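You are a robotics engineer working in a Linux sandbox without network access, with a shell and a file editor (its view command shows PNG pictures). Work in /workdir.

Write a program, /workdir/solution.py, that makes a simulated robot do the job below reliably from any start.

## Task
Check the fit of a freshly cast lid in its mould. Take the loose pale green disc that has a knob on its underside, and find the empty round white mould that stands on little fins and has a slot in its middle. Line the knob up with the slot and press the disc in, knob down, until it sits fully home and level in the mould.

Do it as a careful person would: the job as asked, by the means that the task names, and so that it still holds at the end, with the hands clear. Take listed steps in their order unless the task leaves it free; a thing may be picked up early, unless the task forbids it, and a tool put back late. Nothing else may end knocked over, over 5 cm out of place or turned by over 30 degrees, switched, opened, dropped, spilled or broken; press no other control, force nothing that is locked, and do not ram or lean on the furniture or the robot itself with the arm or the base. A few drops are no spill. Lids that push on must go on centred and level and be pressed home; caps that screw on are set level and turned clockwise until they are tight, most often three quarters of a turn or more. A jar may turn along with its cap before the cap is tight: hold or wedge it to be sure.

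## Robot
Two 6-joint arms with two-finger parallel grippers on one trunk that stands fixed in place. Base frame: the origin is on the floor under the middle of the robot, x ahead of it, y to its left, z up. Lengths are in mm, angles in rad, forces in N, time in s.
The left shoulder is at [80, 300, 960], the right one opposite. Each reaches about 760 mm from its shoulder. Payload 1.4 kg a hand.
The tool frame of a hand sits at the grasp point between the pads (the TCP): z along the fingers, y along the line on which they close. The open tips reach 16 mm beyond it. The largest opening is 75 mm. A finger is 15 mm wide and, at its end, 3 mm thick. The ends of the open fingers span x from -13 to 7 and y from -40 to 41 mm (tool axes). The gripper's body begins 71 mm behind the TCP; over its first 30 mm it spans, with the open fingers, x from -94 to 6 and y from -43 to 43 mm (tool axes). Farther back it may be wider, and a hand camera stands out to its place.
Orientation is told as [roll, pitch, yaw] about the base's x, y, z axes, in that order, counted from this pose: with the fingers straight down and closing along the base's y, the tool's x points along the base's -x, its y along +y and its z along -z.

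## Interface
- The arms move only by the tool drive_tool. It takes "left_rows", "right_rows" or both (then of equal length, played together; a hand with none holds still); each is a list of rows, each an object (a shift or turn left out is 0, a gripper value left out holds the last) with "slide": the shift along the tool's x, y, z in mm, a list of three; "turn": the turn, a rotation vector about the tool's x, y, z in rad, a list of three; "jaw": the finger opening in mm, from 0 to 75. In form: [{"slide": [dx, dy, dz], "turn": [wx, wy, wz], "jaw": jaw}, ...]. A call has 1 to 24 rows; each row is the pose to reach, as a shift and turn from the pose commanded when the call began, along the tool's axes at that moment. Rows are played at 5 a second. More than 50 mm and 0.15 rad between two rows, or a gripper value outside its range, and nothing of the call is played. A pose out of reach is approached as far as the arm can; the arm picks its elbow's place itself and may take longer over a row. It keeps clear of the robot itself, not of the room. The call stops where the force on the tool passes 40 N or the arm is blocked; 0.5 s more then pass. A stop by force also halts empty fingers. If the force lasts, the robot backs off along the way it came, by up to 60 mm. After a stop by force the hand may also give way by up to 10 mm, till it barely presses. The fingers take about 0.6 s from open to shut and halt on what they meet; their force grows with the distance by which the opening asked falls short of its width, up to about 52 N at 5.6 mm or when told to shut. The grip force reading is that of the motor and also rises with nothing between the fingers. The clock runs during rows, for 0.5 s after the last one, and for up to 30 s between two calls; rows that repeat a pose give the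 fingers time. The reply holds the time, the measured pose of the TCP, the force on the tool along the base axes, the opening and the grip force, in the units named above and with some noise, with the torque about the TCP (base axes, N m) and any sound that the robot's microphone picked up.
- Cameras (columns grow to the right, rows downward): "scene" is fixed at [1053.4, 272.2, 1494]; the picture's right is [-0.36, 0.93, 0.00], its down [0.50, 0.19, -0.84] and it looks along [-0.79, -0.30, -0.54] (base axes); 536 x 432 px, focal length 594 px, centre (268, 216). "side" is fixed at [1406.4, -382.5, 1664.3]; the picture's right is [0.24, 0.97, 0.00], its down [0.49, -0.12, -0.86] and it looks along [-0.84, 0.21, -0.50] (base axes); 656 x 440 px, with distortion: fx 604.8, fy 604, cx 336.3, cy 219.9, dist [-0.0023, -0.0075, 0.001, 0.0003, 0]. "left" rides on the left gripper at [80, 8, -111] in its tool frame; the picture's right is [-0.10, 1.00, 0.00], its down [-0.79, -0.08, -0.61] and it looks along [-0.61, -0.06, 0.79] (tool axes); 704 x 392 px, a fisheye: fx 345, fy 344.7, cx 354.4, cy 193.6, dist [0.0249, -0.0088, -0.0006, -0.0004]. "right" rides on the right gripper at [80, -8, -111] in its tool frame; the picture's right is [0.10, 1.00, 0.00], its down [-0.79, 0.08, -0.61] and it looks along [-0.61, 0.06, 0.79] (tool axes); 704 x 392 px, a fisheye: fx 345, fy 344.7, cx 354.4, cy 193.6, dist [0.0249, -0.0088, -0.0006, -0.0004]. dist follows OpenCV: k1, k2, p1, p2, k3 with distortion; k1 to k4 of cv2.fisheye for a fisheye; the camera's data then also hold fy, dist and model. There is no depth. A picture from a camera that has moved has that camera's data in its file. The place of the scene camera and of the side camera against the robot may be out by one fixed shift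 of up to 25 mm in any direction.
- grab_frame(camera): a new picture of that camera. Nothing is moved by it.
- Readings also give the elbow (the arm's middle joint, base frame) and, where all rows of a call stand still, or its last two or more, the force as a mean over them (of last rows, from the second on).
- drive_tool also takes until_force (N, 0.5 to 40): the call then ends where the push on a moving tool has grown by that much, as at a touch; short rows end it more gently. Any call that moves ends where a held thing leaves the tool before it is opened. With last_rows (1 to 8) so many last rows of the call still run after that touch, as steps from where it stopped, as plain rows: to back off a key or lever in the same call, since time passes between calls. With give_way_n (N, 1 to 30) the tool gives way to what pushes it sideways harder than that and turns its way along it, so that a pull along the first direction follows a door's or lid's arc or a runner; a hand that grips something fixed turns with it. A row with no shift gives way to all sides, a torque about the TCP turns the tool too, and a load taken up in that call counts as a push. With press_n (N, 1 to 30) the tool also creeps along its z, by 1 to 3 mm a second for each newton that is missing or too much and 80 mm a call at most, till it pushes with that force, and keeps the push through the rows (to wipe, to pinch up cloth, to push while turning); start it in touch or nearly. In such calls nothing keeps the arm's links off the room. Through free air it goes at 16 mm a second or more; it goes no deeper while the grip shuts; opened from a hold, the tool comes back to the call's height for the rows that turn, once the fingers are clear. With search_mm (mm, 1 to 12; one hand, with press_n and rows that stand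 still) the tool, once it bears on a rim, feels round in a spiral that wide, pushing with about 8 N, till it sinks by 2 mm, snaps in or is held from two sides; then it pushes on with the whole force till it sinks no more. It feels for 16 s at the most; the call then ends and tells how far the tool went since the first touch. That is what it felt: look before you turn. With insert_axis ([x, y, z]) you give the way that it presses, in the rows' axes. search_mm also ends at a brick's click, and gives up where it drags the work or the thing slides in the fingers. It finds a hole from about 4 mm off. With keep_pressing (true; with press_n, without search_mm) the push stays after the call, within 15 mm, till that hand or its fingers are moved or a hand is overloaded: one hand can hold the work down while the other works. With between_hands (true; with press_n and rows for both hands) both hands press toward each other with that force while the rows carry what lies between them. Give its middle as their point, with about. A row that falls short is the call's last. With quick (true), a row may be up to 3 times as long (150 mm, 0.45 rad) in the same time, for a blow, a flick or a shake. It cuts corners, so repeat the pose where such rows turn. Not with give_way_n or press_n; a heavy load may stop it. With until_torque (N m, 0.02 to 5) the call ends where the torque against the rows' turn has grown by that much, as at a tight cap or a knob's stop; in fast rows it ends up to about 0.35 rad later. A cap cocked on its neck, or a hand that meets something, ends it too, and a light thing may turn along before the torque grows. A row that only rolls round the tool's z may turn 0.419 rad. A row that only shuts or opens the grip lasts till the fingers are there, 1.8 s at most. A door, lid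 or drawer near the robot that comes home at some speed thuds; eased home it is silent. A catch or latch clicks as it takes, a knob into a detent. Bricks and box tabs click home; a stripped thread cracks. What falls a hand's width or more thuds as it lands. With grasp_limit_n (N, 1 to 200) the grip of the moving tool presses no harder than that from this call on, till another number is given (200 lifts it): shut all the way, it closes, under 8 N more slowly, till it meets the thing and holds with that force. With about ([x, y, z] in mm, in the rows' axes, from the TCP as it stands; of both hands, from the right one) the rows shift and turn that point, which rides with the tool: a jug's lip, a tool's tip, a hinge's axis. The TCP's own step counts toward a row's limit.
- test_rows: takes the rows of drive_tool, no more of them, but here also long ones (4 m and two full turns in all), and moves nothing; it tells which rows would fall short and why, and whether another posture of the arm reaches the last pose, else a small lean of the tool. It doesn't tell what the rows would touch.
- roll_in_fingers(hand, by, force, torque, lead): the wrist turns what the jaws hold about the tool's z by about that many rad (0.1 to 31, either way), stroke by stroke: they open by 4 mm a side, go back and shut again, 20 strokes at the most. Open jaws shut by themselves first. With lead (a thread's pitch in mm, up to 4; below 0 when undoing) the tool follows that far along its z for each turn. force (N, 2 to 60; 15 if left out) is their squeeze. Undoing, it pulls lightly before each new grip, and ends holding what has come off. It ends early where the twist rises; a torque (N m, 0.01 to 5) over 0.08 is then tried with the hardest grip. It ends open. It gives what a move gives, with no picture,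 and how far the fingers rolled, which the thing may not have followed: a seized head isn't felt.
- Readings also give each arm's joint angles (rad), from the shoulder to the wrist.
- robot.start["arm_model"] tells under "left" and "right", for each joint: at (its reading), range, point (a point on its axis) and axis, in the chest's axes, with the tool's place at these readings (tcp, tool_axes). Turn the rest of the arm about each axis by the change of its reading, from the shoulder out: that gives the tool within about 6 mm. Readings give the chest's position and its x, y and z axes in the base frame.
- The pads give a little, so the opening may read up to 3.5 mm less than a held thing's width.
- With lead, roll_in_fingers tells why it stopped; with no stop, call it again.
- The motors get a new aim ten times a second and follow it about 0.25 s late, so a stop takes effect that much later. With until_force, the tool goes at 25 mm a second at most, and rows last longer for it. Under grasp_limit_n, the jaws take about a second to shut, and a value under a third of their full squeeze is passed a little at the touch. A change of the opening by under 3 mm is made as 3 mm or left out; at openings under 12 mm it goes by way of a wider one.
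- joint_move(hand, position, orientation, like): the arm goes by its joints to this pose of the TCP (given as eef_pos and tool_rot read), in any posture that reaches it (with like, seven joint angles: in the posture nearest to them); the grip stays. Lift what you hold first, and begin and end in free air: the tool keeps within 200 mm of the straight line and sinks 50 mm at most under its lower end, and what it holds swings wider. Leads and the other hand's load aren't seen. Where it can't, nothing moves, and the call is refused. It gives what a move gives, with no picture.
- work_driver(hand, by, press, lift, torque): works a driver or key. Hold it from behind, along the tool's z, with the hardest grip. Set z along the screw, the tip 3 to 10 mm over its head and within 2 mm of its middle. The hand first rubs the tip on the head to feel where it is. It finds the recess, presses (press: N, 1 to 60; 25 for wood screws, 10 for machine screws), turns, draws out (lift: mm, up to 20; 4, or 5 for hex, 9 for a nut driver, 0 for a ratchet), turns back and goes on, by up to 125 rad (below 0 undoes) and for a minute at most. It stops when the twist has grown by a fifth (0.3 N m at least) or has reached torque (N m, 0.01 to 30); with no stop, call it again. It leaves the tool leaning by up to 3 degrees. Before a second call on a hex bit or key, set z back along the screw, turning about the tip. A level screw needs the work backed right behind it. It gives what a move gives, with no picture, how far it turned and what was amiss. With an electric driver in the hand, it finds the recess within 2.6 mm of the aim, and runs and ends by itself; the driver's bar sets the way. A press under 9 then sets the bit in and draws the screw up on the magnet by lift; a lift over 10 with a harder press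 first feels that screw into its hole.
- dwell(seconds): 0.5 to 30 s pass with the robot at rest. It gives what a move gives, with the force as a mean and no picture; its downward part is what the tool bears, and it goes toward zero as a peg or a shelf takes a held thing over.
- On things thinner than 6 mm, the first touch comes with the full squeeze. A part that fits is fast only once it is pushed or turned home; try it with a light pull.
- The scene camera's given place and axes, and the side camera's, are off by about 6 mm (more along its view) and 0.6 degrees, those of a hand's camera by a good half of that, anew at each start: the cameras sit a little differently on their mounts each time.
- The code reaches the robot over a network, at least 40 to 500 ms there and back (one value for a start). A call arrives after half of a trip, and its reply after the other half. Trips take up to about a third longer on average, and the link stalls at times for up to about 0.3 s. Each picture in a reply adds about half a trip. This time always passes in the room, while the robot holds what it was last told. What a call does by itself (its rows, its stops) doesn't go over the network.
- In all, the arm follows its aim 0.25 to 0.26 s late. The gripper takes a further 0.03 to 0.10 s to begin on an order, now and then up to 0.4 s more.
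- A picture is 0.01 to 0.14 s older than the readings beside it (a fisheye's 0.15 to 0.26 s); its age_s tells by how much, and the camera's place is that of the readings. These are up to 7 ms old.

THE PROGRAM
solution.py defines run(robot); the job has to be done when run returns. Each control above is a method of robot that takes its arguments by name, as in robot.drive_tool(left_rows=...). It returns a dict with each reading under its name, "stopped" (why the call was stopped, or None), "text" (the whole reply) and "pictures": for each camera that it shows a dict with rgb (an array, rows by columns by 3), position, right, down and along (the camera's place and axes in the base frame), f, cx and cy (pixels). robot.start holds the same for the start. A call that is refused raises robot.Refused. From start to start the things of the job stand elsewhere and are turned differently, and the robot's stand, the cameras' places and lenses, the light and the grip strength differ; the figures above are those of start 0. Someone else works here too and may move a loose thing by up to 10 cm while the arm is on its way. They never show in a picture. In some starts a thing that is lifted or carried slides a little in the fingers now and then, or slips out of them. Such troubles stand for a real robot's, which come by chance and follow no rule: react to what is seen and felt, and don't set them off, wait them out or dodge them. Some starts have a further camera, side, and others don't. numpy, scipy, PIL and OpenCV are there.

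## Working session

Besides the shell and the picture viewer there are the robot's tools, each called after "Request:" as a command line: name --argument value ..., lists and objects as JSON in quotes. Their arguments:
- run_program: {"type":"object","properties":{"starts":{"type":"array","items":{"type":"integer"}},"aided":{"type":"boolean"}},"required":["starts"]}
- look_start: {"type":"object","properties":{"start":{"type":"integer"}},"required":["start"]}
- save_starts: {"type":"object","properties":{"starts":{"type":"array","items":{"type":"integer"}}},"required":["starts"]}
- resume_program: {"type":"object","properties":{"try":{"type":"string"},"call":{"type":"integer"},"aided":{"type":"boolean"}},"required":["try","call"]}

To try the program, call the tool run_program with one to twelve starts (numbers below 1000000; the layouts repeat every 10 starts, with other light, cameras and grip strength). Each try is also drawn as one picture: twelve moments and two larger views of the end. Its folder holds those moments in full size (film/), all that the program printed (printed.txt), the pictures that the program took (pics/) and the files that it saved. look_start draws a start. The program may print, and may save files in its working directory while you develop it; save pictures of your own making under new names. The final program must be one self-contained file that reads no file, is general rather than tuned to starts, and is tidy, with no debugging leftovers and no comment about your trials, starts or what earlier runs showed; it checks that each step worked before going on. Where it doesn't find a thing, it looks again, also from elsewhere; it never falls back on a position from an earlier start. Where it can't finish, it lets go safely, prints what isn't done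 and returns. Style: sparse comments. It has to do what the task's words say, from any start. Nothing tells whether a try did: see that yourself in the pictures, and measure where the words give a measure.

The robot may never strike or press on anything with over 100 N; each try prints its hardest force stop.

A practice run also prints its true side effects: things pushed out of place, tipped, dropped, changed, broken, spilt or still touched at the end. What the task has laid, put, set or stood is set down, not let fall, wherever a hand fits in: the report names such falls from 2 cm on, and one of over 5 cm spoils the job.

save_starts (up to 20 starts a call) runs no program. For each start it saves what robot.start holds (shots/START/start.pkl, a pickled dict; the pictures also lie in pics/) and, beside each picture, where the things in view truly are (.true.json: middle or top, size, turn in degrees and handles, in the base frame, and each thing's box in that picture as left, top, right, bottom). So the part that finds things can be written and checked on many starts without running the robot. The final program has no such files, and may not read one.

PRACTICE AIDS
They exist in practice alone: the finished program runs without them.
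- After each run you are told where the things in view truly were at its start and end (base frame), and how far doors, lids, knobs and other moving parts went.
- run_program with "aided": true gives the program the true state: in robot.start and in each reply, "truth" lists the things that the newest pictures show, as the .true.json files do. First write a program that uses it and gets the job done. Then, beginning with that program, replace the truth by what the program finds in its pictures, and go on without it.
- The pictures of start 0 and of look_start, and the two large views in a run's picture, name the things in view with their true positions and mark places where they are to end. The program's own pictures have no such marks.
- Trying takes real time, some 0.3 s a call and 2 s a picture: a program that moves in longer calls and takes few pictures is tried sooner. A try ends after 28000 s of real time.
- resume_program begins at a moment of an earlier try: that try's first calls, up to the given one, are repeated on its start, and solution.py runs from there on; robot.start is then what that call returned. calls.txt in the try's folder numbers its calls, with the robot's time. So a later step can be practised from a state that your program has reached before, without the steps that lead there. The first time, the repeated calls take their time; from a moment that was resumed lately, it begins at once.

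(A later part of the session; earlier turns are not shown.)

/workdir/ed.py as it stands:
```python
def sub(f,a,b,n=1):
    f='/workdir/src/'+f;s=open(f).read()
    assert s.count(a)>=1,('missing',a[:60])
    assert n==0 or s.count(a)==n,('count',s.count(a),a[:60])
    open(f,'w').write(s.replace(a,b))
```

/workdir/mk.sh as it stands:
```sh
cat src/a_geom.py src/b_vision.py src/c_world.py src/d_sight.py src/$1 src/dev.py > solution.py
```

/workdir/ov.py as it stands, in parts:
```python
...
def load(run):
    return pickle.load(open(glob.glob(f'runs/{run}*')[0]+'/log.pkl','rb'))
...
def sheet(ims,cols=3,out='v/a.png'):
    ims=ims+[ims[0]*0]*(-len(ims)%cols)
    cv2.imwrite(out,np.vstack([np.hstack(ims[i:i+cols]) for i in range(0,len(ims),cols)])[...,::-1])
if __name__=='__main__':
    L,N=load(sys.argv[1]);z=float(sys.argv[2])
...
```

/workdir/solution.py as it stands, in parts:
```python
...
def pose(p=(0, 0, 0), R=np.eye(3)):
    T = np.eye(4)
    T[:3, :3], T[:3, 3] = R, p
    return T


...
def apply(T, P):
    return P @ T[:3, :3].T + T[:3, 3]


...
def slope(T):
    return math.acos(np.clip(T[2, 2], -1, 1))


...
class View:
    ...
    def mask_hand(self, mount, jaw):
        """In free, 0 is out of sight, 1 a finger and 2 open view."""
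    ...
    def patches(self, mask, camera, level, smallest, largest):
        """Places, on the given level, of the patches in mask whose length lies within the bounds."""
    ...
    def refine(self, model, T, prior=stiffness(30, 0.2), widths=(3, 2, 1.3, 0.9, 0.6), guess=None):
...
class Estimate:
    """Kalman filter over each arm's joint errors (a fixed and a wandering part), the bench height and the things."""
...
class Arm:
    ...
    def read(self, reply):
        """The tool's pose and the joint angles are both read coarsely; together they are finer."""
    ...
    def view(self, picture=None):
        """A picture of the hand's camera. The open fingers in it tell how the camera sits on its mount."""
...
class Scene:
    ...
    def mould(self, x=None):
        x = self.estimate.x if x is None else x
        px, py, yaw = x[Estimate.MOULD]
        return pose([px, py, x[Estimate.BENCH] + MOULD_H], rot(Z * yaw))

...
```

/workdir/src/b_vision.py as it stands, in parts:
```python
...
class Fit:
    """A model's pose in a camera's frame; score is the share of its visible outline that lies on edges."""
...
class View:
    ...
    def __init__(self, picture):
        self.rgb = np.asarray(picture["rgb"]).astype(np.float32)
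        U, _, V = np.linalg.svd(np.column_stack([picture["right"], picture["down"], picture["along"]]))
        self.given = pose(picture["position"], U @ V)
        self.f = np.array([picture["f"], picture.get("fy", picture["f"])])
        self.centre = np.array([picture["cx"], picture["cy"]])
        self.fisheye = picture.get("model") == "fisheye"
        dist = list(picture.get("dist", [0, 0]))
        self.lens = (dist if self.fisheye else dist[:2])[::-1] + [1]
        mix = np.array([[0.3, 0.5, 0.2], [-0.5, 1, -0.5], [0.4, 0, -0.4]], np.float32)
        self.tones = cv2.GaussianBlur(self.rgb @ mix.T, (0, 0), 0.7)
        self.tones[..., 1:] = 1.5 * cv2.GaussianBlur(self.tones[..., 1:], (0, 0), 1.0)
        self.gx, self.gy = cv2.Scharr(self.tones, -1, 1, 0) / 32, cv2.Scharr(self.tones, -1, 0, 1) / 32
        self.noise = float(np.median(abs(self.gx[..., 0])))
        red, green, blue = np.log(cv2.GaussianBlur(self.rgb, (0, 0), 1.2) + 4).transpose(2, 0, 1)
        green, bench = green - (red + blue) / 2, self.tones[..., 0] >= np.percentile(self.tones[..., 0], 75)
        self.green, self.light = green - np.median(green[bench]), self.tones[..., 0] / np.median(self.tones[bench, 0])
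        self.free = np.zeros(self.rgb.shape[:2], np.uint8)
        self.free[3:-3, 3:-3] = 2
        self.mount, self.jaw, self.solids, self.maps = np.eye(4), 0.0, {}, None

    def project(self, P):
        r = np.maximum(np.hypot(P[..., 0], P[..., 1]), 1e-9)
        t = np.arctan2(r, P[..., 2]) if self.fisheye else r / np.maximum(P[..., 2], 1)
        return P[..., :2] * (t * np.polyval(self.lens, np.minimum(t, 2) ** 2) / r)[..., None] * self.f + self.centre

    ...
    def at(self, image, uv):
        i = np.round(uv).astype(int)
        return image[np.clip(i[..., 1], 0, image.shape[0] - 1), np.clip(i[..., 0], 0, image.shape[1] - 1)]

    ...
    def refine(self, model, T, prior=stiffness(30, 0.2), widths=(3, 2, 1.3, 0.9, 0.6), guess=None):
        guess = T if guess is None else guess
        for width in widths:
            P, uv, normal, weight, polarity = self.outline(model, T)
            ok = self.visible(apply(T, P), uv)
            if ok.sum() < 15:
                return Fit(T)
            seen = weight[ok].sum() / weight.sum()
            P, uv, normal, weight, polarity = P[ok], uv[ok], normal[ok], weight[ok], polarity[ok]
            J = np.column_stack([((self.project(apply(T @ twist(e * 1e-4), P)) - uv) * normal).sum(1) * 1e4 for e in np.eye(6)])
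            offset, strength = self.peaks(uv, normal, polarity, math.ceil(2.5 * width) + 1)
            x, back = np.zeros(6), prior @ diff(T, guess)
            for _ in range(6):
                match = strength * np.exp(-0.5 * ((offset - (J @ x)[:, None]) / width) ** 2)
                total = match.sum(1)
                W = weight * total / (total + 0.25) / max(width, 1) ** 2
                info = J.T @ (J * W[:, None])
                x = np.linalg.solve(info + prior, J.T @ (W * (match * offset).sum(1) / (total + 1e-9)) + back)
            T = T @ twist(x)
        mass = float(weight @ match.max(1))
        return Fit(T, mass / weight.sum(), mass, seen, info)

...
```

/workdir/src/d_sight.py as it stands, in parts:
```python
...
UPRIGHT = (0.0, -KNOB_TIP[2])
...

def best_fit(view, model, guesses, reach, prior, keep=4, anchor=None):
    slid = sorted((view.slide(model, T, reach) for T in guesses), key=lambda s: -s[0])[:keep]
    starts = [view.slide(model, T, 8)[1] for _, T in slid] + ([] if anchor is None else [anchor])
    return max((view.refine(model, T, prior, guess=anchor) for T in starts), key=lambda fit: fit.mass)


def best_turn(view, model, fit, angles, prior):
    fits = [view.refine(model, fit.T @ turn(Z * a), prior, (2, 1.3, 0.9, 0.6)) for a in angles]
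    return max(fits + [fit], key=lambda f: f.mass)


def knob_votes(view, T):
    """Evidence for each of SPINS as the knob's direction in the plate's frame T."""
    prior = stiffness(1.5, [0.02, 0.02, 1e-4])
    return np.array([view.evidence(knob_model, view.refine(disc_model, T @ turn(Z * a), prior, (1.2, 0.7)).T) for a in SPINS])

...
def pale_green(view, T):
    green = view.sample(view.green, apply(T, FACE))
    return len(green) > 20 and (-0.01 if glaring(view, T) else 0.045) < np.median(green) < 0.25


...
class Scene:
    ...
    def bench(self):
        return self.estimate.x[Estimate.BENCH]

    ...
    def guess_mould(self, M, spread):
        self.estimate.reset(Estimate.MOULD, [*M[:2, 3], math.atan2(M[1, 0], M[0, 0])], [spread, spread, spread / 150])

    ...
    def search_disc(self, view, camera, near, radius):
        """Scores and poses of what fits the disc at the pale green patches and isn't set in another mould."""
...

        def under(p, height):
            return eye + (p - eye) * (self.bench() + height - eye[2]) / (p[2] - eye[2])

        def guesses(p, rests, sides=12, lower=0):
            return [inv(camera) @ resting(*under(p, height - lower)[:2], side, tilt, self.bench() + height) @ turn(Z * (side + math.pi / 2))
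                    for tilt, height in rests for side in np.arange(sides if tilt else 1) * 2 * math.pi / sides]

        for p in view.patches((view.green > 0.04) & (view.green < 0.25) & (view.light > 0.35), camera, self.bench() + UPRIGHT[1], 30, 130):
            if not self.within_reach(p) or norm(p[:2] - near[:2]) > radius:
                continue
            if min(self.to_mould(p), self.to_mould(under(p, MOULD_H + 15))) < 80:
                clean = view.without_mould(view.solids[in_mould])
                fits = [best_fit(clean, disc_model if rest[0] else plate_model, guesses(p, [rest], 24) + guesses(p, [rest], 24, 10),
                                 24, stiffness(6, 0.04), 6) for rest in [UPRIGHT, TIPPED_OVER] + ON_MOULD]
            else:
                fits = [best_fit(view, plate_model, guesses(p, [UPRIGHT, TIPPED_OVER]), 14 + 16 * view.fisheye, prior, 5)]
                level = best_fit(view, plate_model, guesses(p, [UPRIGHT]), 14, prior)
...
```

View /workdir/v/a.png

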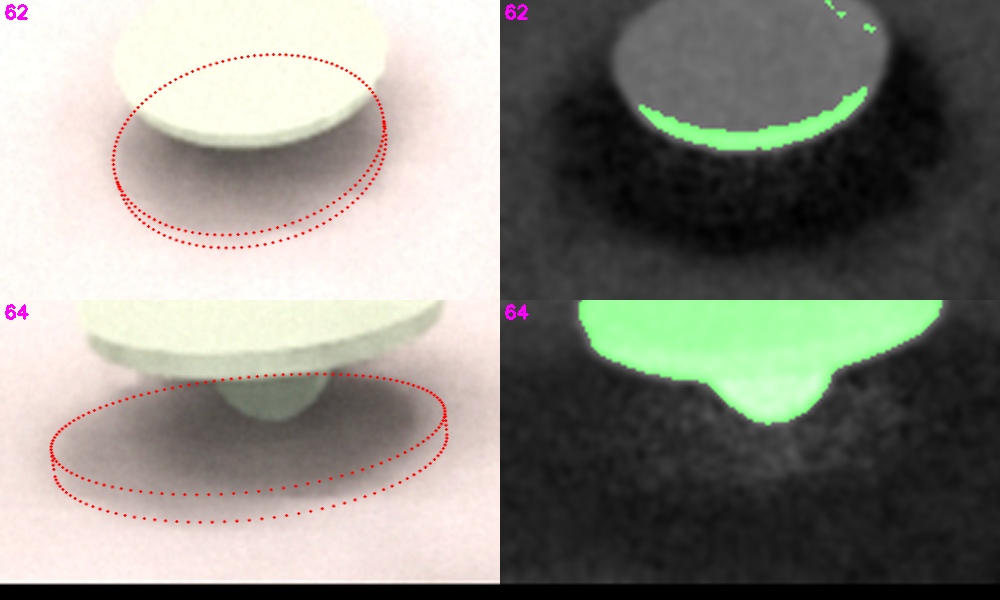

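```bash
cd /workdir && cp solution.py sol_020.py && python3 - <<'E'
from ed import sub
s=open('src/d_sight.py').read()
a=s.index('def best_fit(');b=s.index('def best_turn(')
s=s[:a]+'''def best_fit(view, model, guesses, reach, prior, keep=4, anchor=None):
    """The best fit within reach pixels of the guesses. Colour tells the disc from its shadow."""
    def likely(T):
        return model is mould_model or pale_green(view, T)

    def slide(T):
        tries = (view.slide(model, T, r) for r in (reach, reach / 3))
        return next((s for s in tries if likely(s[1])), (-1, T))

    slid = sorted(map(slide, guesses), key=lambda s: -s[0])[:keep]
    starts = [view.slide(model, T, 8)[1] for _, T in slid] + ([] if anchor is None else [anchor])
    return max((view.refine(model, T, prior, guess=anchor) for T in starts), key=lambda fit: fit.mass * likely(fit.T))


'''+s[b:]
open('src/d_sight.py','w').write(s)
sub('d_sight.py','''        for p in view.patches((view.green > 0.04) & (view.green < 0.25) & (view.light > 0.35), camera, self.bench() + UPRIGHT[1], 30, 130):
''','''        green = (view.green > np.where(view.rgb[..., 1] > 245, 0.02, 0.04)) & (view.green < 0.25) & (view.light > 0.35)
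        for p in view.patches(green, camera, self.bench() + UPRIGHT[1], 30, 130):
''')
E
sh mk.sh e_job.py; cat > t_search.py <<'E'
import glob,sys,pickle,time
exec(open(sys.argv[1]).read().split('_run = run')[0])
def note(*a,**k): pass
class S(Scene):
    def __init__(s):
        s.estimate=Estimate()
    def within_reach(s,p): return p[0]>280 and min(norm(p[:2]-[60,y]) for y in(300,-300))<830
s=S();n=ok=0;t0=time.process_time();R=[]
for d in sorted(g for p in('013','014','018','019','020') for g in glob.glob(f'runs/{p}_*')):
    L,N=pickle.load(open(d+'/log.pkl','rb'))
    end=min([m[0] for m in N if m[1].startswith('released')]+[110])
    idx=sorted({m[0] for m in N if m[1].startswith('patch') and m[0]<end})
    idx=sorted(set(idx+[i-1 for i in idx if L[i-1][1].get('camera')=='side']))
    for i in idx:
        if L[i-1][0]!='grab_frame': continue
        r=L[i-1][2];cam=L[i-1][1]['camera'];v=View(r['pictures'][cam])
        t=[t for t in r.get('truth') or [] if t['name']=='knobbed disc casting']
        m=[t for _,_,q in L[:i] for t in q.get('truth') or [] if t['name']=='mould knob small']
        if not t: continue
        p=np.array(t[0]['centre']);s.guess_mould(pose(m[-1]['top']),1)
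        if cam in('left','right'): v.mask_hand(pose([80,8 if cam=='left' else -8,-111],np.array([[-.1,1,0],[-.79,-.08,-.61],[-.61,-.06,.79]]).T if cam=='left' else np.array([[.1,1,0],[-.79,.08,-.61],[-.61,.06,.79]]).T),75)
        f=s.search_disc(v,v.given,p,170 if v.fisheye else 700);n+=1
        b=max(f,key=lambda f:f[0]) if f else None
        if b and norm(b[1][:2,3]-p[:2])<55 and abs(math.degrees(slope(b[1]))-t[0]['tilt'])<15: ok+=1;R.append(b[0])
        else: print(d[5:],i,cam,p,t[0]['tilt'],b and (round(b[0],2),np.round(b[1][:3,3]),round(math.degrees(slope(b[1])))))
print(ok,n,np.percentile(R,[0,10,50]),(time.process_time()-t0)/n)
E
(python3 t_search.py sol_020.py >/tmp/r1.txt & python3 t_search.py solution.py >/tmp/r2.txt; wait); cat /tmp/r1.txt; echo; cat /tmp/r2.txt
```

```text
013_start13 15 scene [ 561. -104.  913.] 0 None
013_start13 61 left [ 561. -104.  913.] 0 None
013_start9 53 right [ 553. -107.  913.] 0 None
013_start9 61 right [ 553. -107.  913.] 0 None
014_start10 12 side [ 475. -160.  913.] 0 None
014_start20 14 side [ 475. -160.  913.] 0 None
014_start22 13 scene [ 587. -129.  913.] 0 (np.float64(0.23), array([711., 498., 925.]), 34)
018_start60 12 scene [ 475. -160.  913.] 0 None
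018_start65 62 left [ 510. -115.  913.] 0 None
018_start65 98 left [ 504. -111.  913.] 0 None
018_start68 11 scene [ 481. -140.  913.] 0 (np.float64(0.33), array([ 767., -168.,  922.]), 34)
019_start74 14 right [544. -61. 913.] 0 None
019_start74 16 right [544. -61. 913.] 0 None
019_start74 18 right [544. -61. 913.] 0 None
019_start74 20 right [544. -61. 913.] 0 None
019_start74 25 left [544. -61. 913.] 0 None
019_start74 27 left [544. -61. 913.] 0 None
019_start74 29 left [544. -61. 913.] 0 None
019_start74 36 right [544. -61. 913.] 0 None
019_start74 38 right [544. -61. 913.] 0 None
019_start74 40 right [544. -61. 913.] 0 None
019_start74 42 right [544. -61. 913.] 0 None
019_start74 44 right [544. -61. 913.] 0 None
019_start74 46 right [544. -61. 913.] 0 None
019_start74 48 right [544. -61. 913.] 0 None
019_start79 15 scene [ 553. -107.  913.] 0 (np.float64(0.35), array([ 567., -165.,  924.]), 35)
020_start75 54 left [508. -30. 913.] 0 None
020_start86 62 left [514. -45. 913.] 0 None
020_start86 64 left [514. -45. 913.] 0 (np.float64(0.47), array([516., -41., 925.]), 34)
020_start87 14 side [ 604. -153.  913.] 0 (np.float64(0.3), array([675., 473., 920.]), 33)
020_start95 60 left [ 504. -113.  913.] 0 None
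189 220 [0.36 0.59 0.7 ] 0.6803933939

013_start13 15 scene [ 561. -104.  913.] 0 None
013_start9 53 right [ 553. -107.  913.] 0 None
013_start9 61 right [ 553. -107.  913.] 0 None
014_start10 12 side [ 475. -160.  913.] 0 None
014_start20 14 side [ 475. -160.  913.] 0 None
014_start22 13 scene [ 587. -129.  913.] 0 (np.float64(0.34), array([ 596., -122.,  921.]), 34)
018_start65 62 left [ 510. -115.  913.] 0 None
018_start65 98 left [ 504. -111.  913.] 0 None
018_start68 11 scene [ 481. -140.  913.] 0 (np.float64(0.33), array([ 767., -168.,  922.]), 34)
019_start74 14 right [544. -61. 913.] 0 None
019_start74 18 right [544. -61. 913.] 0 None
019_start74 20 right [544. -61. 913.] 0 None
019_start74 25 left [544. -61. 913.] 0 None
019_start74 27 left [544. -61. 913.] 0 None
019_start74 29 left [544. -61. 913.] 0 None
019_start74 36 right [544. -61. 913.] 0 None
019_start74 38 right [544. -61. 913.] 0 None
019_start74 40 right [544. -61. 913.] 0 None
019_start74 42 right [544. -61. 913.] 0 None
019_start74 44 right [544. -61. 913.] 0 None
019_start74 46 right [544. -61. 913.] 0 None
019_start74 48 right [544. -61. 913.] 0 None
019_start79 15 scene [ 553. -107.  913.] 0 (np.float64(0.35), array([ 567., -165.,  924.]), 35)
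020_start75 54 left [508. -30. 913.] 0 None
020_start86 64 left [514. -45. 913.] 0 (np.float64(0.47), array([516., -41., 925.]), 34)
020_start87 14 side [ 604. -153.  913.] 0 (np.float64(0.3), array([675., 473., 920.]), 33)
020_start95 60 left [ 504. -113.  913.] 0 None
193 220 [0.36 0.59 0.7 ] 0.7907774658045454
```

```bash
cd /workdir && python3 - <<'E'
exec(open('ov.py').read().split("if __name__")[0])
ims=[]
for r,i in (('019_start74',14),('019_start74',25),('019_start74',20),('018_start65',62),('020_start75',54),('013_start9',53)):
    L,N=load(r)
    im=np.asarray(list(L[i-1][2]['pictures'].values())[0]['rgb'])[::-1,::-1].copy();cv2.putText(im,r+' '+str(i),(4,18),0,.6,(255,0,255),2);ims.append(im)
    for n in N:
        if n[0]==i and n[1].startswith('patch'): print(r,i,n[1])
sheet(ims,2)
E
awk '$1>=10 && $1<=60' runs/019_start74/notes.txt | grep -v -E "moved|mould_model" | cut -c1-120 | head -40
```

```text
019_start74 14 patch [537.95 -48.17 925.9 ] score 0.24 tilt 38.45 z 937.69 True
019_start74 25 patch [669.87 802.98 924.01] score 0.42 tilt 40.01 z 889.38 False
019_start74 20 patch [511.77 -93.27 924.01] score 0.31 tilt 40.19 z 909.37 False
019_start74 20 patch [616.22 -80.71 924.01] score 0.41 tilt 3.61 z 923.58 False
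018_start65 62 patch [ 513.83 -113.98  929.8 ] score 0.57 tilt 0.27 z 933.15 True
020_start75 54 patch [510.44 -38.74 926.09] score 0.75 tilt 0.60 z 929.76 True
013_start9 53 patch [425.26 -35.85 923.52] score 0.23 tilt 34.25 z 929.06 ring 0.11 False
013_start9 53 patch [ 524.25 -135.09  923.52] score 0.24 tilt 6.77 z 934.32 ring 0.04 True
12 patch [574.57 766.36 925.9 ] score 0.51 tilt 33.96 z 933.53 True
12 patch [796.03 520.23 925.9 ] score 0.42 tilt 34.33 z 951.53 True
12 patch [586.57 526.57 925.9 ] score 0.59 tilt 35.66 z 888.43 False
12 patch [633.33 465.   925.9 ] score 0.49 tilt 32.19 z 878.02 False
12 patch [674.95 -25.17 925.9 ] score 0.43 tilt 33.61 z 925.56 False
12 patch [512.71 -74.24 925.9 ] score 0.77 tilt 0.15 z 927.37 True
12 patch [ 870.33 -424.21  925.9 ] score 0.32 tilt 0.81 z 921.05 False
12 patch [ 764.22 -468.27  925.9 ] score 0.28 tilt 31.80 z 963.76 False
12 patch [ 831.26 -462.9   925.9 ] score 0.35 tilt 35.10 z 951.54 False
12 patch [ 611.5  -428.84  925.9 ] score 0.30 tilt 0.23 z 931.72 True
12 patch [ 631.86 -496.81  925.9 ] score 0.39 tilt 33.35 z 910.39 False
12 patch [ 701.43 -540.77  925.9 ] score 0.37 tilt 36.07 z 888.15 False
12 patch [ 607.43 -514.17  925.9 ] score 0.38 tilt 33.48 z 923.58 False
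12 patch [ 648.78 -490.5   925.9 ] score 0.50 tilt 32.53 z 902.07 False
12 patch [ 654.17 -395.66  925.9 ] score 0.35 tilt 30.68 z 950.35 False
12 patch [535.43 -70.66 925.9 ] score 0.65 tilt 1.08 z 935.54 True
12 patch [ 750.52 -111.14  925.9 ] score 0.38 tilt 33.66 z 927.43 True
12 patch [716.67   6.97 925.9 ] score 0.60 tilt 33.71 z 929.01 False
12 patch [ 846.49 -107.29  925.9 ] score 0.55 tilt 32.87 z 921.18 False
14 patch [537.95 -48.17 925.9 ] score 0.24 tilt 38.45 z 937.69 True
16 patch [557.37 -31.37 925.9 ] score 0.43 tilt 36.96 z 910.29 False
18 patch [534.56 -48.2  925.9 ] score 0.28 tilt 4.18 z 929.44 True
20 patch [511.77 -93.27 924.01] score 0.31 tilt 40.19 z 909.37 False
20 patch [616.22 -80.71 924.01] score 0.41 tilt 3.61 z 923.58 False
25 patch [669.87 802.98 924.01] score 0.42 tilt 40.01 z 889.38 False
27 patch [635.93 780.8  924.01] score 0.41 tilt 39.52 z 904.07 False
29 patch [589.52 285.88 924.01] score 0.56 tilt 35.25 z 923.76 True
29 patch [672.13  66.4  924.01] score 0.89 tilt 0.43 z 919.67 False
29 patch [672.13  66.4  924.01] score 0.26 tilt 29.57 z 927.42 False
29 patch [672.13  66.4  924.01] score 0.87 tilt 1.84 z 949.29 False
29 patch [672.13  66.4  924.01] score 0.27 tilt 17.89 z 960.88 False
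29 patch [672.13  66.4  924.01] score 0.35 tilt 25.03 z 945.72 False
29 patch [672.13  66.4  924.01] score 0.24 tilt 38.77 z 969.60 False
29 patch [617.28 781.47 924.01] score 0.87 tilt 36.55 z 919.94 False
29 patch [807.52 266.59 924.01] score 0.57 tilt 3.68 z 931.36 False
29 patch [850.83 496.66 924.01] score 0.50 tilt 0.77 z 957.32 True
31 patch [595.17 270.34 924.01] score 0.28 tilt 34.81 z 922.44 False
31 patch [529.96 -60.08 924.01] score 0.71 tilt 0.13 z 923.79 True
31 patch [689.25 723.87 924.01] score 0.84 tilt 35.41 z 855.75 False
31 patch [670.34  24.39 924.01] score 0.85 tilt 0.12 z 933.80 False
```

View /workdir/v/a.png

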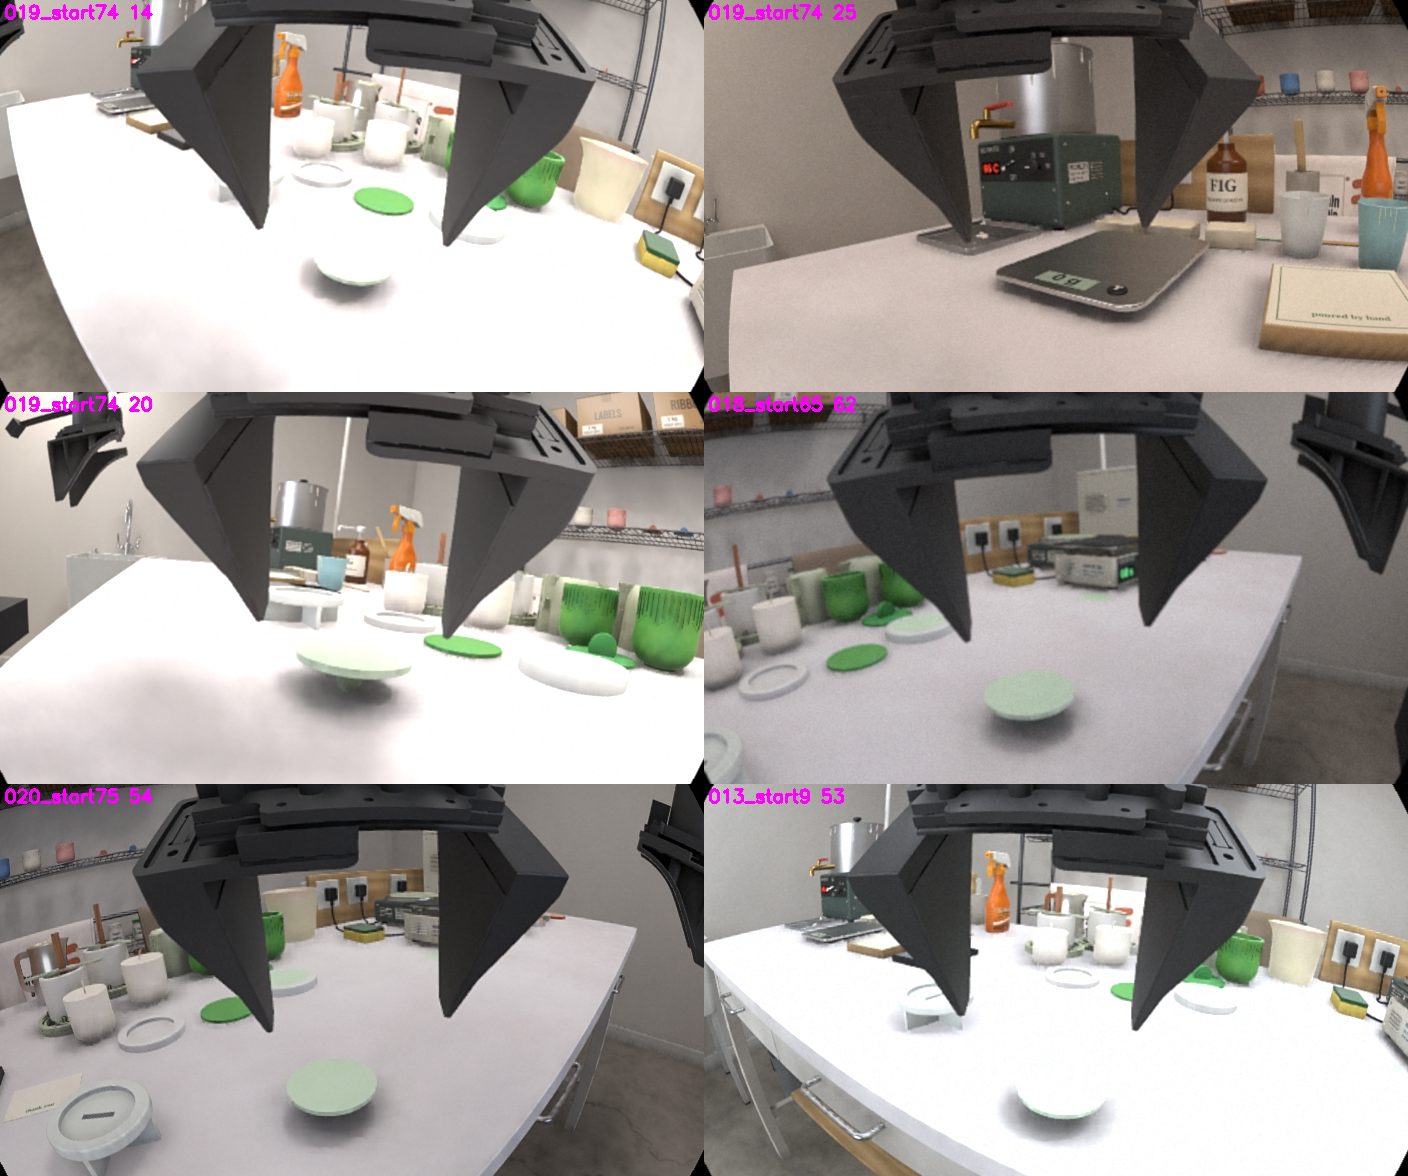

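```bash
cd /workdir && awk '$1>=33 && $1<=75' runs/019_start74/notes.txt | grep -v -E "moved|mould_model|False$|spots" | cut -c1-130 | head -50; python3 - <<'E'
import glob,pickle,numpy as np
R=[]
for d in sorted(glob.glob('runs/0[12]*')):
    try: L,N=pickle.load(open(d+'/log.pkl','rb'))
    except: continue
    out={}
    for name,kw,r in L[1:120]:
        if name=='grab_frame':
            a=np.asarray(r['pictures'][kw['camera']]['rgb']);out.setdefault(kw['camera'],[]).append((a.min(2)>=250).mean())
    s={k:round(max(v),2) for k,v in out.items() if max(v)>0.05}
    R.append(d)
    if s: print(d[5:],s)
print(len({d.split('start')[1] for d in R}))
E
```

```text
33 patch [606.01 249.52 924.01] score 0.38 tilt 33.22 z 914.33 True
33 patch [531.56 -65.94 924.01] score 0.63 tilt 0.47 z 926.34 True
38 patch [857.89 139.54 924.01] score 0.59 tilt 29.86 z 916.49 True
40 patch [503.53 -76.98 924.01] score 0.30 tilt 8.57 z 920.24 True
40 patch [ 856.73 -407.84  924.01] score 0.57 tilt 38.33 z 923.89 True
42 patch [499.28 -85.95 924.04] score 0.23 tilt 5.10 z 926.00 True
46 patch [503.06 -84.33 921.33] score 0.27 tilt 39.62 z 936.57 True
48 patch [527.84 -78.61 920.92] score 0.74 tilt 0.44 z 923.04 True
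48 plate_model score 0.74 seen 1.00 px 33.41 odd 3.80 [ 0.13  0.18  2.05 -0.09  0.4  -0.22]
51 plate_model score 0.52 seen 1.00 px 4.13 odd 0.96 [ 1.16 -0.41  0.38 -0.11 -0.01  0.15]
51 spin 26.90 16.24 True
53 plate_model score 0.57 seen 1.00 px 3.25 odd 0.83 [-0.13  0.56  0.31  0.13  0.15 -0.07]
53 spin 27.18 17.17 True
58 option left 52.90 here 15.00 direct 13.90 stand 24.50 [325.  46.]
58 option right 36.50 here 15.00 direct -101.17 stand 24.50 [ 0. 42.]
63 patch [532.11 -67.47 922.83] score 0.70 tilt 0.55 z 925.93 True
63 plate_model score 0.70 seen 1.00 px 22.71 odd 3.35 [ 0.11 -0.09  2.99 -0.52 -0.28  0.18]
65 plate_model score 0.76 seen 1.00 px 4.08 odd 3.02 [-0.02 -1.11  1.78 -0.27 -0.06  0.11]
68 plate_model score 0.77 seen 1.00 px 13.48 odd 0.42 [ 1.34  1.21  0.49 -0.28  0.13  0.18]
68 spin 28.56 11.19 True
68 option left 55.90 here 15.00 direct 13.90 stand 24.50 [325.  46.]
68 option right 33.50 here 15.00 direct -102.02 stand 24.50 [ 0. 42.]
71 plate_model score 0.74 seen 1.00 px 13.51 odd 0.59 [-1.25  0.34  1.33  0.07  0.09 -0.05]
71 spin 26.94 17.11 True
71 approach 20 [ -1.49   0.63 -54.8   -0.04  -0.09  -0.18] TRUTH [544.0, -61.0, 913.0] 28.0 0 | [593.0, 141.0, 930.0] 0.0
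73 plate_model score 0.65 seen 1.00 px 7.06 odd 1.41 [ 1.88  1.14  0.22  0.14 -0.14  0.15]
73 spin 27.76 22.92 True
73 approach 0 [  1.51  -2.18 -21.85   0.     0.03   0.09] TRUTH [544.0, -61.0, 913.0] 28.0 0 | [593.0, 141.0, 930.0] 0.0
75 plate_model score 0.55 seen 1.00 px 6.83 odd 4.57 [-2.42  0.15  0.35  0.17  0.3  -0.25]
75 spin 27.16 33.97 True
75 approach 0 [-0.38  0.16  1.48 -0.05 -0.12 -0.28] TRUTH [544.0, -61.0, 913.0] 28.0 0 | [593.0, 141.0, 930.0] 0.0
010_start0 {'right': np.float64(0.3)}
010_start2 {'right': np.float64(0.19)}
010_start9 {'right': np.float64(0.1), 'side': np.float64(0.3)}
011_start3 {'left': np.float64(0.15)}
011_start6 {'right': np.float64(0.07)}
011_start9 {'left': np.float64(0.05), 'right': np.float64(0.29), 'side': np.float64(0.3)}
012_start9 {'right': np.float64(0.1), 'side': np.float64(0.3)}
013_start19 {'left': np.float64(0.13), 'right': np.float64(0.25)}
013_start9 {'left': np.float64(0.09), 'right': np.float64(0.38), 'side': np.float64(0.3)}
014_start20 {'right': np.float64(0.11)}
014_start21 {'left': np.float64(0.1), 'side': np.float64(0.11)}
014_start24 {'left': np.float64(0.08)}
014_start26 {'right': np.float64(0.12)}
014_start28 {'right': np.float64(0.35)}
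014_start8 {'side': np.float64(0.06)}
015_start10 {'left': np.float64(0.17)}
015_start28 {'right': np.float64(0.21)}
015_start30 {'left': np.float64(0.32), 'side': np.float64(0.25)}
015_start34 {'left': np.float64(0.08)}
015_start38 {'left': np.float64(0.28), 'side': np.float64(0.09)}
016_start30 {'left': np.float64(0.21), 'side': np.float64(0.25)}
016_start31 {'left': np.float64(0.2)}
016_start34 {'left': np.float64(0.08)}
016_start38 {'left': np.float64(0.28), 'side': np.float64(0.1)}
017_start30 {'left': np.float64(0.06), 'side': np.float64(0.25)}
017_start34 {'left': np.float64(0.08)}
017_start44 {'side': np.float64(0.27)}
018_start61 {'right': np.float64(0.27)}
018_start62 {'right': np.float64(0.15)}
018_start64 {'left': np.float64(0.23)}
018_start67 {'right': np.float64(0.06)}
018_start68 {'left': np.float64(0.3)}
018_start69 {'left': np.float64(0.06), 'right': np.float64(0.18)}
019_start63 {'right': np.float64(0.27)}
019_start74 {'right': np.float64(0.45)}
019_start75 {'left': np.float64(0.09)}
019_start76 {'right': np.float64(0.16)}
019_start79 {'left': np.float64(0.13)}
020_start75 {'left': np.float64(0.05)}
020_start81 {'right': np.float64(0.09), 'scene': np.float64(0.12)}
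020_start84 {'left': np.float64(0.23)}
020_start86 {'left': np.float64(0.17)}
020_start95 {'right': np.float64(0.21)}
53
```

```bash
cd /workdir && cat > replay2.py <<'E'
import glob,sys,pickle,re,copy,io,contextlib
class End(BaseException): pass
for d in sorted(g for p in('013','014','018','019','020') for g in glob.glob(f'runs/{p}_*'))[int(sys.argv[1])::2]:
    ns={};exec(open(d+'/solution.py').read().split('_run = run')[0],ns);Rec=ns['Recorder']
    L,N=pickle.load(open(d+'/log.pkl','rb'))
    stop=min(120,max(m[0] for m in N if m[1].startswith('patch'))+1)
    class Replay:
        class Refused(Exception): pass
        def __init__(s): s.i,s.start=1,L[0][2]; Rec.log[:]=L[:1]
        def __getattr__(s,name):
            def call(**kw):
                if s.i>=stop or L[s.i][0]!=name: raise End()
                s.i+=1; Rec.log.append(L[s.i-1]); return L[s.i-1][2]
            return call
    C=[];old=ns['Scene'].search_disc;V=ns['View'];oi=V.__init__
    def init(s,p): oi(s,p);s.pic=p;s.i=len(Rec.log)
    V.__init__=init
    def hook(self,view,camera,near,radius,*a):
        t=[t for t in L[view.i-1][2].get('truth') or [] if t['name']=='knobbed disc casting']
        C.append(dict(run=d[5:],i=view.i,pic=view.pic,camera=camera,near=near,radius=radius,mould=self.mould(),bench=self.bench(),mount=view.mount,jaw=view.jaw,truth=t[0] if t else None,name=L[view.i-1][1].get('camera')))
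        return old(self,view,camera,near,radius,*a)
    ns['Scene'].search_disc=hook
    try:
        with contextlib.redirect_stdout(io.StringIO()): ns['run'](Replay())
    except End: pass
    pickle.dump(C,open('/tmp/search_%s.pkl'%d[5:],'wb'));print(d[9:],len(C),end=' ')
E
time (python3 replay2.py 0 >/tmp/r1.txt 2>&1 & python3 replay2.py 1 >/tmp/r2.txt 2>&1; wait); cat /tmp/r1.txt /tmp/r2.txt
```

```text
start13 5 start5 6 start1 4 start20 3 start22 5 start26 7 start28 3 start60 3 start62 3 start64 6 start66 4 start68 5 start63 7 start71 5 start73 5 start75 9 start77 3 start79 5 start81 6 start85 5 start87 3 start95 6 start19 5 start9 10 start10 3 start21 3 start24 4 start27 5 start8 3 start61 6 start63 6 start65 8 start67 3 start69 5 start70 3 start72 3 start74 19 start76 4 start78 3 start75 5 start84 4 start86 9 start88 3 
real	7m4.999s
user	12m50.035s
sys	0m9.482s
```

```bash
cd /workdir && cat > t_search.py <<'E'
import glob,sys,pickle,time
exec(open(sys.argv[1]).read().split('_run = run')[0])
verbose=len(sys.argv)>3
def note(*a,**k):
    if verbose: print('    ',*[round(x,2) if isinstance(x,float) else x for x in a])
class S(Scene):
    def __init__(s): pass
    def mould(s): return s.c['mould']
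    def bench(s): return s.c['bench']
    def within_reach(s,p): return p[0]>280 and min(norm(p[:2]-[60,y]) for y in(300,-300))<830
s=S();n=ok=0;t0=time.process_time();R=[];W=[]
C=[c for f in sorted(glob.glob('/tmp/search_*.pkl')) for c in pickle.load(open(f,'rb')) if c['truth']]
C=[c for c in C if '%s:%d'%(c['run'],c['i']) in sys.argv[3:]] if verbose else C[int(sys.argv[2])::2]
for c in C:
    s.c=c;v=View(c['pic']);t=c['truth'];p=np.array(t['centre'])
    if v.fisheye: v.mask_hand(c['mount'],c['jaw'])
    P=apply(inv(c['camera']),p);uv=v.project(P)
    if P[2]<0 or v.at(v.free,uv)<2 or not(20<uv[0]<v.free.shape[1]-20 and 10<uv[1]<v.free.shape[0]-10): continue
    f=s.search_disc(v,c['camera'],c['near'],c['radius']);n+=1
    b=max(f,key=lambda f:f[0]) if f else None
    W+=[x[0] for x in f if norm(x[1][:2,3]-p[:2])>70]
    if b and norm(b[1][:2,3]-p[:2])<55 and abs(math.degrees(slope(b[1]))-t['tilt'])<15: ok+=1;R.append(b[0])
    else: print('%s:%d'%(c['run'],c['i']),c['name'],p,t['tilt'],b and (round(float(b[0]),2),np.round(b[1][:3,3]),round(math.degrees(slope(b[1])))))
print(ok,n,np.percentile(R+[1],[0,10,50]),'wrong',len(W),np.percentile(W+[0],[50,90,100]),(time.process_time()-t0)/n)
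E
cat > ts.sh <<'E'
sh mk.sh e_job.py; (python3 t_search.py solution.py 0 >/tmp/r1.txt & python3 t_search.py solution.py 1 >/tmp/r2.txt; wait); cat /tmp/r1.txt /tmp/r2.txt | sort
E
sh ts.sh
python3 - <<'E'
from ed import sub
sub('b_vision.py','''        self.free = np.zeros(self.rgb.shape[:2], np.uint8)
''','''        self.blown = cv2.erode(np.uint8(cv2.blur(self.rgb, (3, 3)).min(2) > 246), np.ones((3, 3)))
        self.free = np.zeros(self.rgb.shape[:2], np.uint8)
''')
sub('b_vision.py','''        mass = float(weight @ match.max(1))
        return Fit(T, mass / weight.sum(), mass, seen, info)''','''        # Where the picture is blown out, no edge is to be expected.
        mass, due = float(weight @ match.max(1)), float(weight @ (1 - 0.75 * self.at(self.blown, uv)))
        return Fit(T, mass / due, mass, seen, info)''')
E
echo; sh ts.sh
```

```text
013_start13:15 scene [ 561. -104.  913.] 0 None
013_start9:53 right [ 553. -107.  913.] 0 None
013_start9:61 right [ 553. -107.  913.] 0 None
014_start10:12 side [ 475. -160.  913.] 0 (0.49, array([855., 448., 948.]), 0)
014_start20:14 side [ 475. -160.  913.] 0 (0.39, array([839., 460., 945.]), 1)
014_start21:12 side [ 636. -148.  913.] 0 (0.76, array([539., 159., 923.]), 34)
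014_start22:13 scene [ 587. -129.  913.] 0 (0.3, array([ 597., -121.,  921.]), 34)
018_start68:11 scene [ 481. -140.  913.] 0 (0.3, array([ 772., -166.,  917.]), 34)
019_start74:14 right [544. -61. 913.] 0 None
019_start74:16 right [544. -61. 913.] 0 None
019_start74:18 right [544. -61. 913.] 0 None
019_start74:20 right [544. -61. 913.] 0 None
019_start74:38 right [544. -61. 913.] 0 (0.47, array([865., 145., 916.]), 30)
019_start74:40 right [544. -61. 913.] 0 (0.35, array([ 860., -430.,  923.]), 38)
019_start74:42 right [544. -61. 913.] 0 None
019_start74:46 right [544. -61. 913.] 0 None
019_start75:12 side [ 559. -280.  913.] 0 (0.54, array([891., 438., 953.]), 1)
019_start79:15 scene [ 553. -107.  913.] 0 (0.3, array([ 566., -163.,  925.]), 35)
020_start75:12 side [ 559. -280.  913.] 0 (0.54, array([891., 438., 953.]), 1)
020_start87:14 side [ 604. -153.  913.] 0 (0.35, array([676., 473., 920.]), 33)
99 109 [0.36 0.57 0.69] wrong 37 [0.29 0.42 0.54] 0.8161913046238531
99 109 [0.52 0.57 0.7 ] wrong 39 [0.29 0.51 0.76] 0.8483566851100918

013_start13:15 scene [ 561. -104.  913.] 0 None
013_start9:53 right [ 553. -107.  913.] 0 None
013_start9:61 right [ 553. -107.  913.] 0 None
014_start10:12 side [ 475. -160.  913.] 0 (0.49, array([855., 448., 948.]), 0)
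014_start20:14 side [ 475. -160.  913.] 0 (0.39, array([839., 460., 945.]), 1)
014_start21:12 side [ 636. -148.  913.] 0 (0.76, array([539., 159., 923.]), 34)
014_start22:13 scene [ 587. -129.  913.] 0 (0.3, array([ 597., -121.,  921.]), 34)
018_start68:11 scene [ 481. -140.  913.] 0 (0.3, array([ 772., -166.,  917.]), 34)
019_start74:14 right [544. -61. 913.] 0 None
019_start74:16 right [544. -61. 913.] 0 None
019_start74:18 right [544. -61. 913.] 0 None
019_start74:20 right [544. -61. 913.] 0 None
019_start74:38 right [544. -61. 913.] 0 (0.48, array([865., 145., 916.]), 30)
019_start74:40 right [544. -61. 913.] 0 (0.36, array([676., -48., 916.]), 29)
019_start74:42 right [544. -61. 913.] 0 None
019_start74:46 right [544. -61. 913.] 0 (0.33, array([507., -72., 936.]), 39)
019_start75:12 side [ 559. -280.  913.] 0 (0.54, array([891., 438., 953.]), 1)
019_start79:15 scene [ 553. -107.  913.] 0 (0.3, array([ 566., -163.,  925.]), 35)
020_start75:12 side [ 559. -280.  913.] 0 (0.54, array([891., 438., 953.]), 1)
020_start87:14 side [ 604. -153.  913.] 0 (0.35, array([676., 473., 920.]), 33)
99 109 [0.36 0.57 0.69] wrong 36 [0.28 0.42 0.54] 0.7721071333944954
99 109 [0.52 0.57 0.7 ] wrong 40 [0.3  0.51 0.76] 0.7996771316146789
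```

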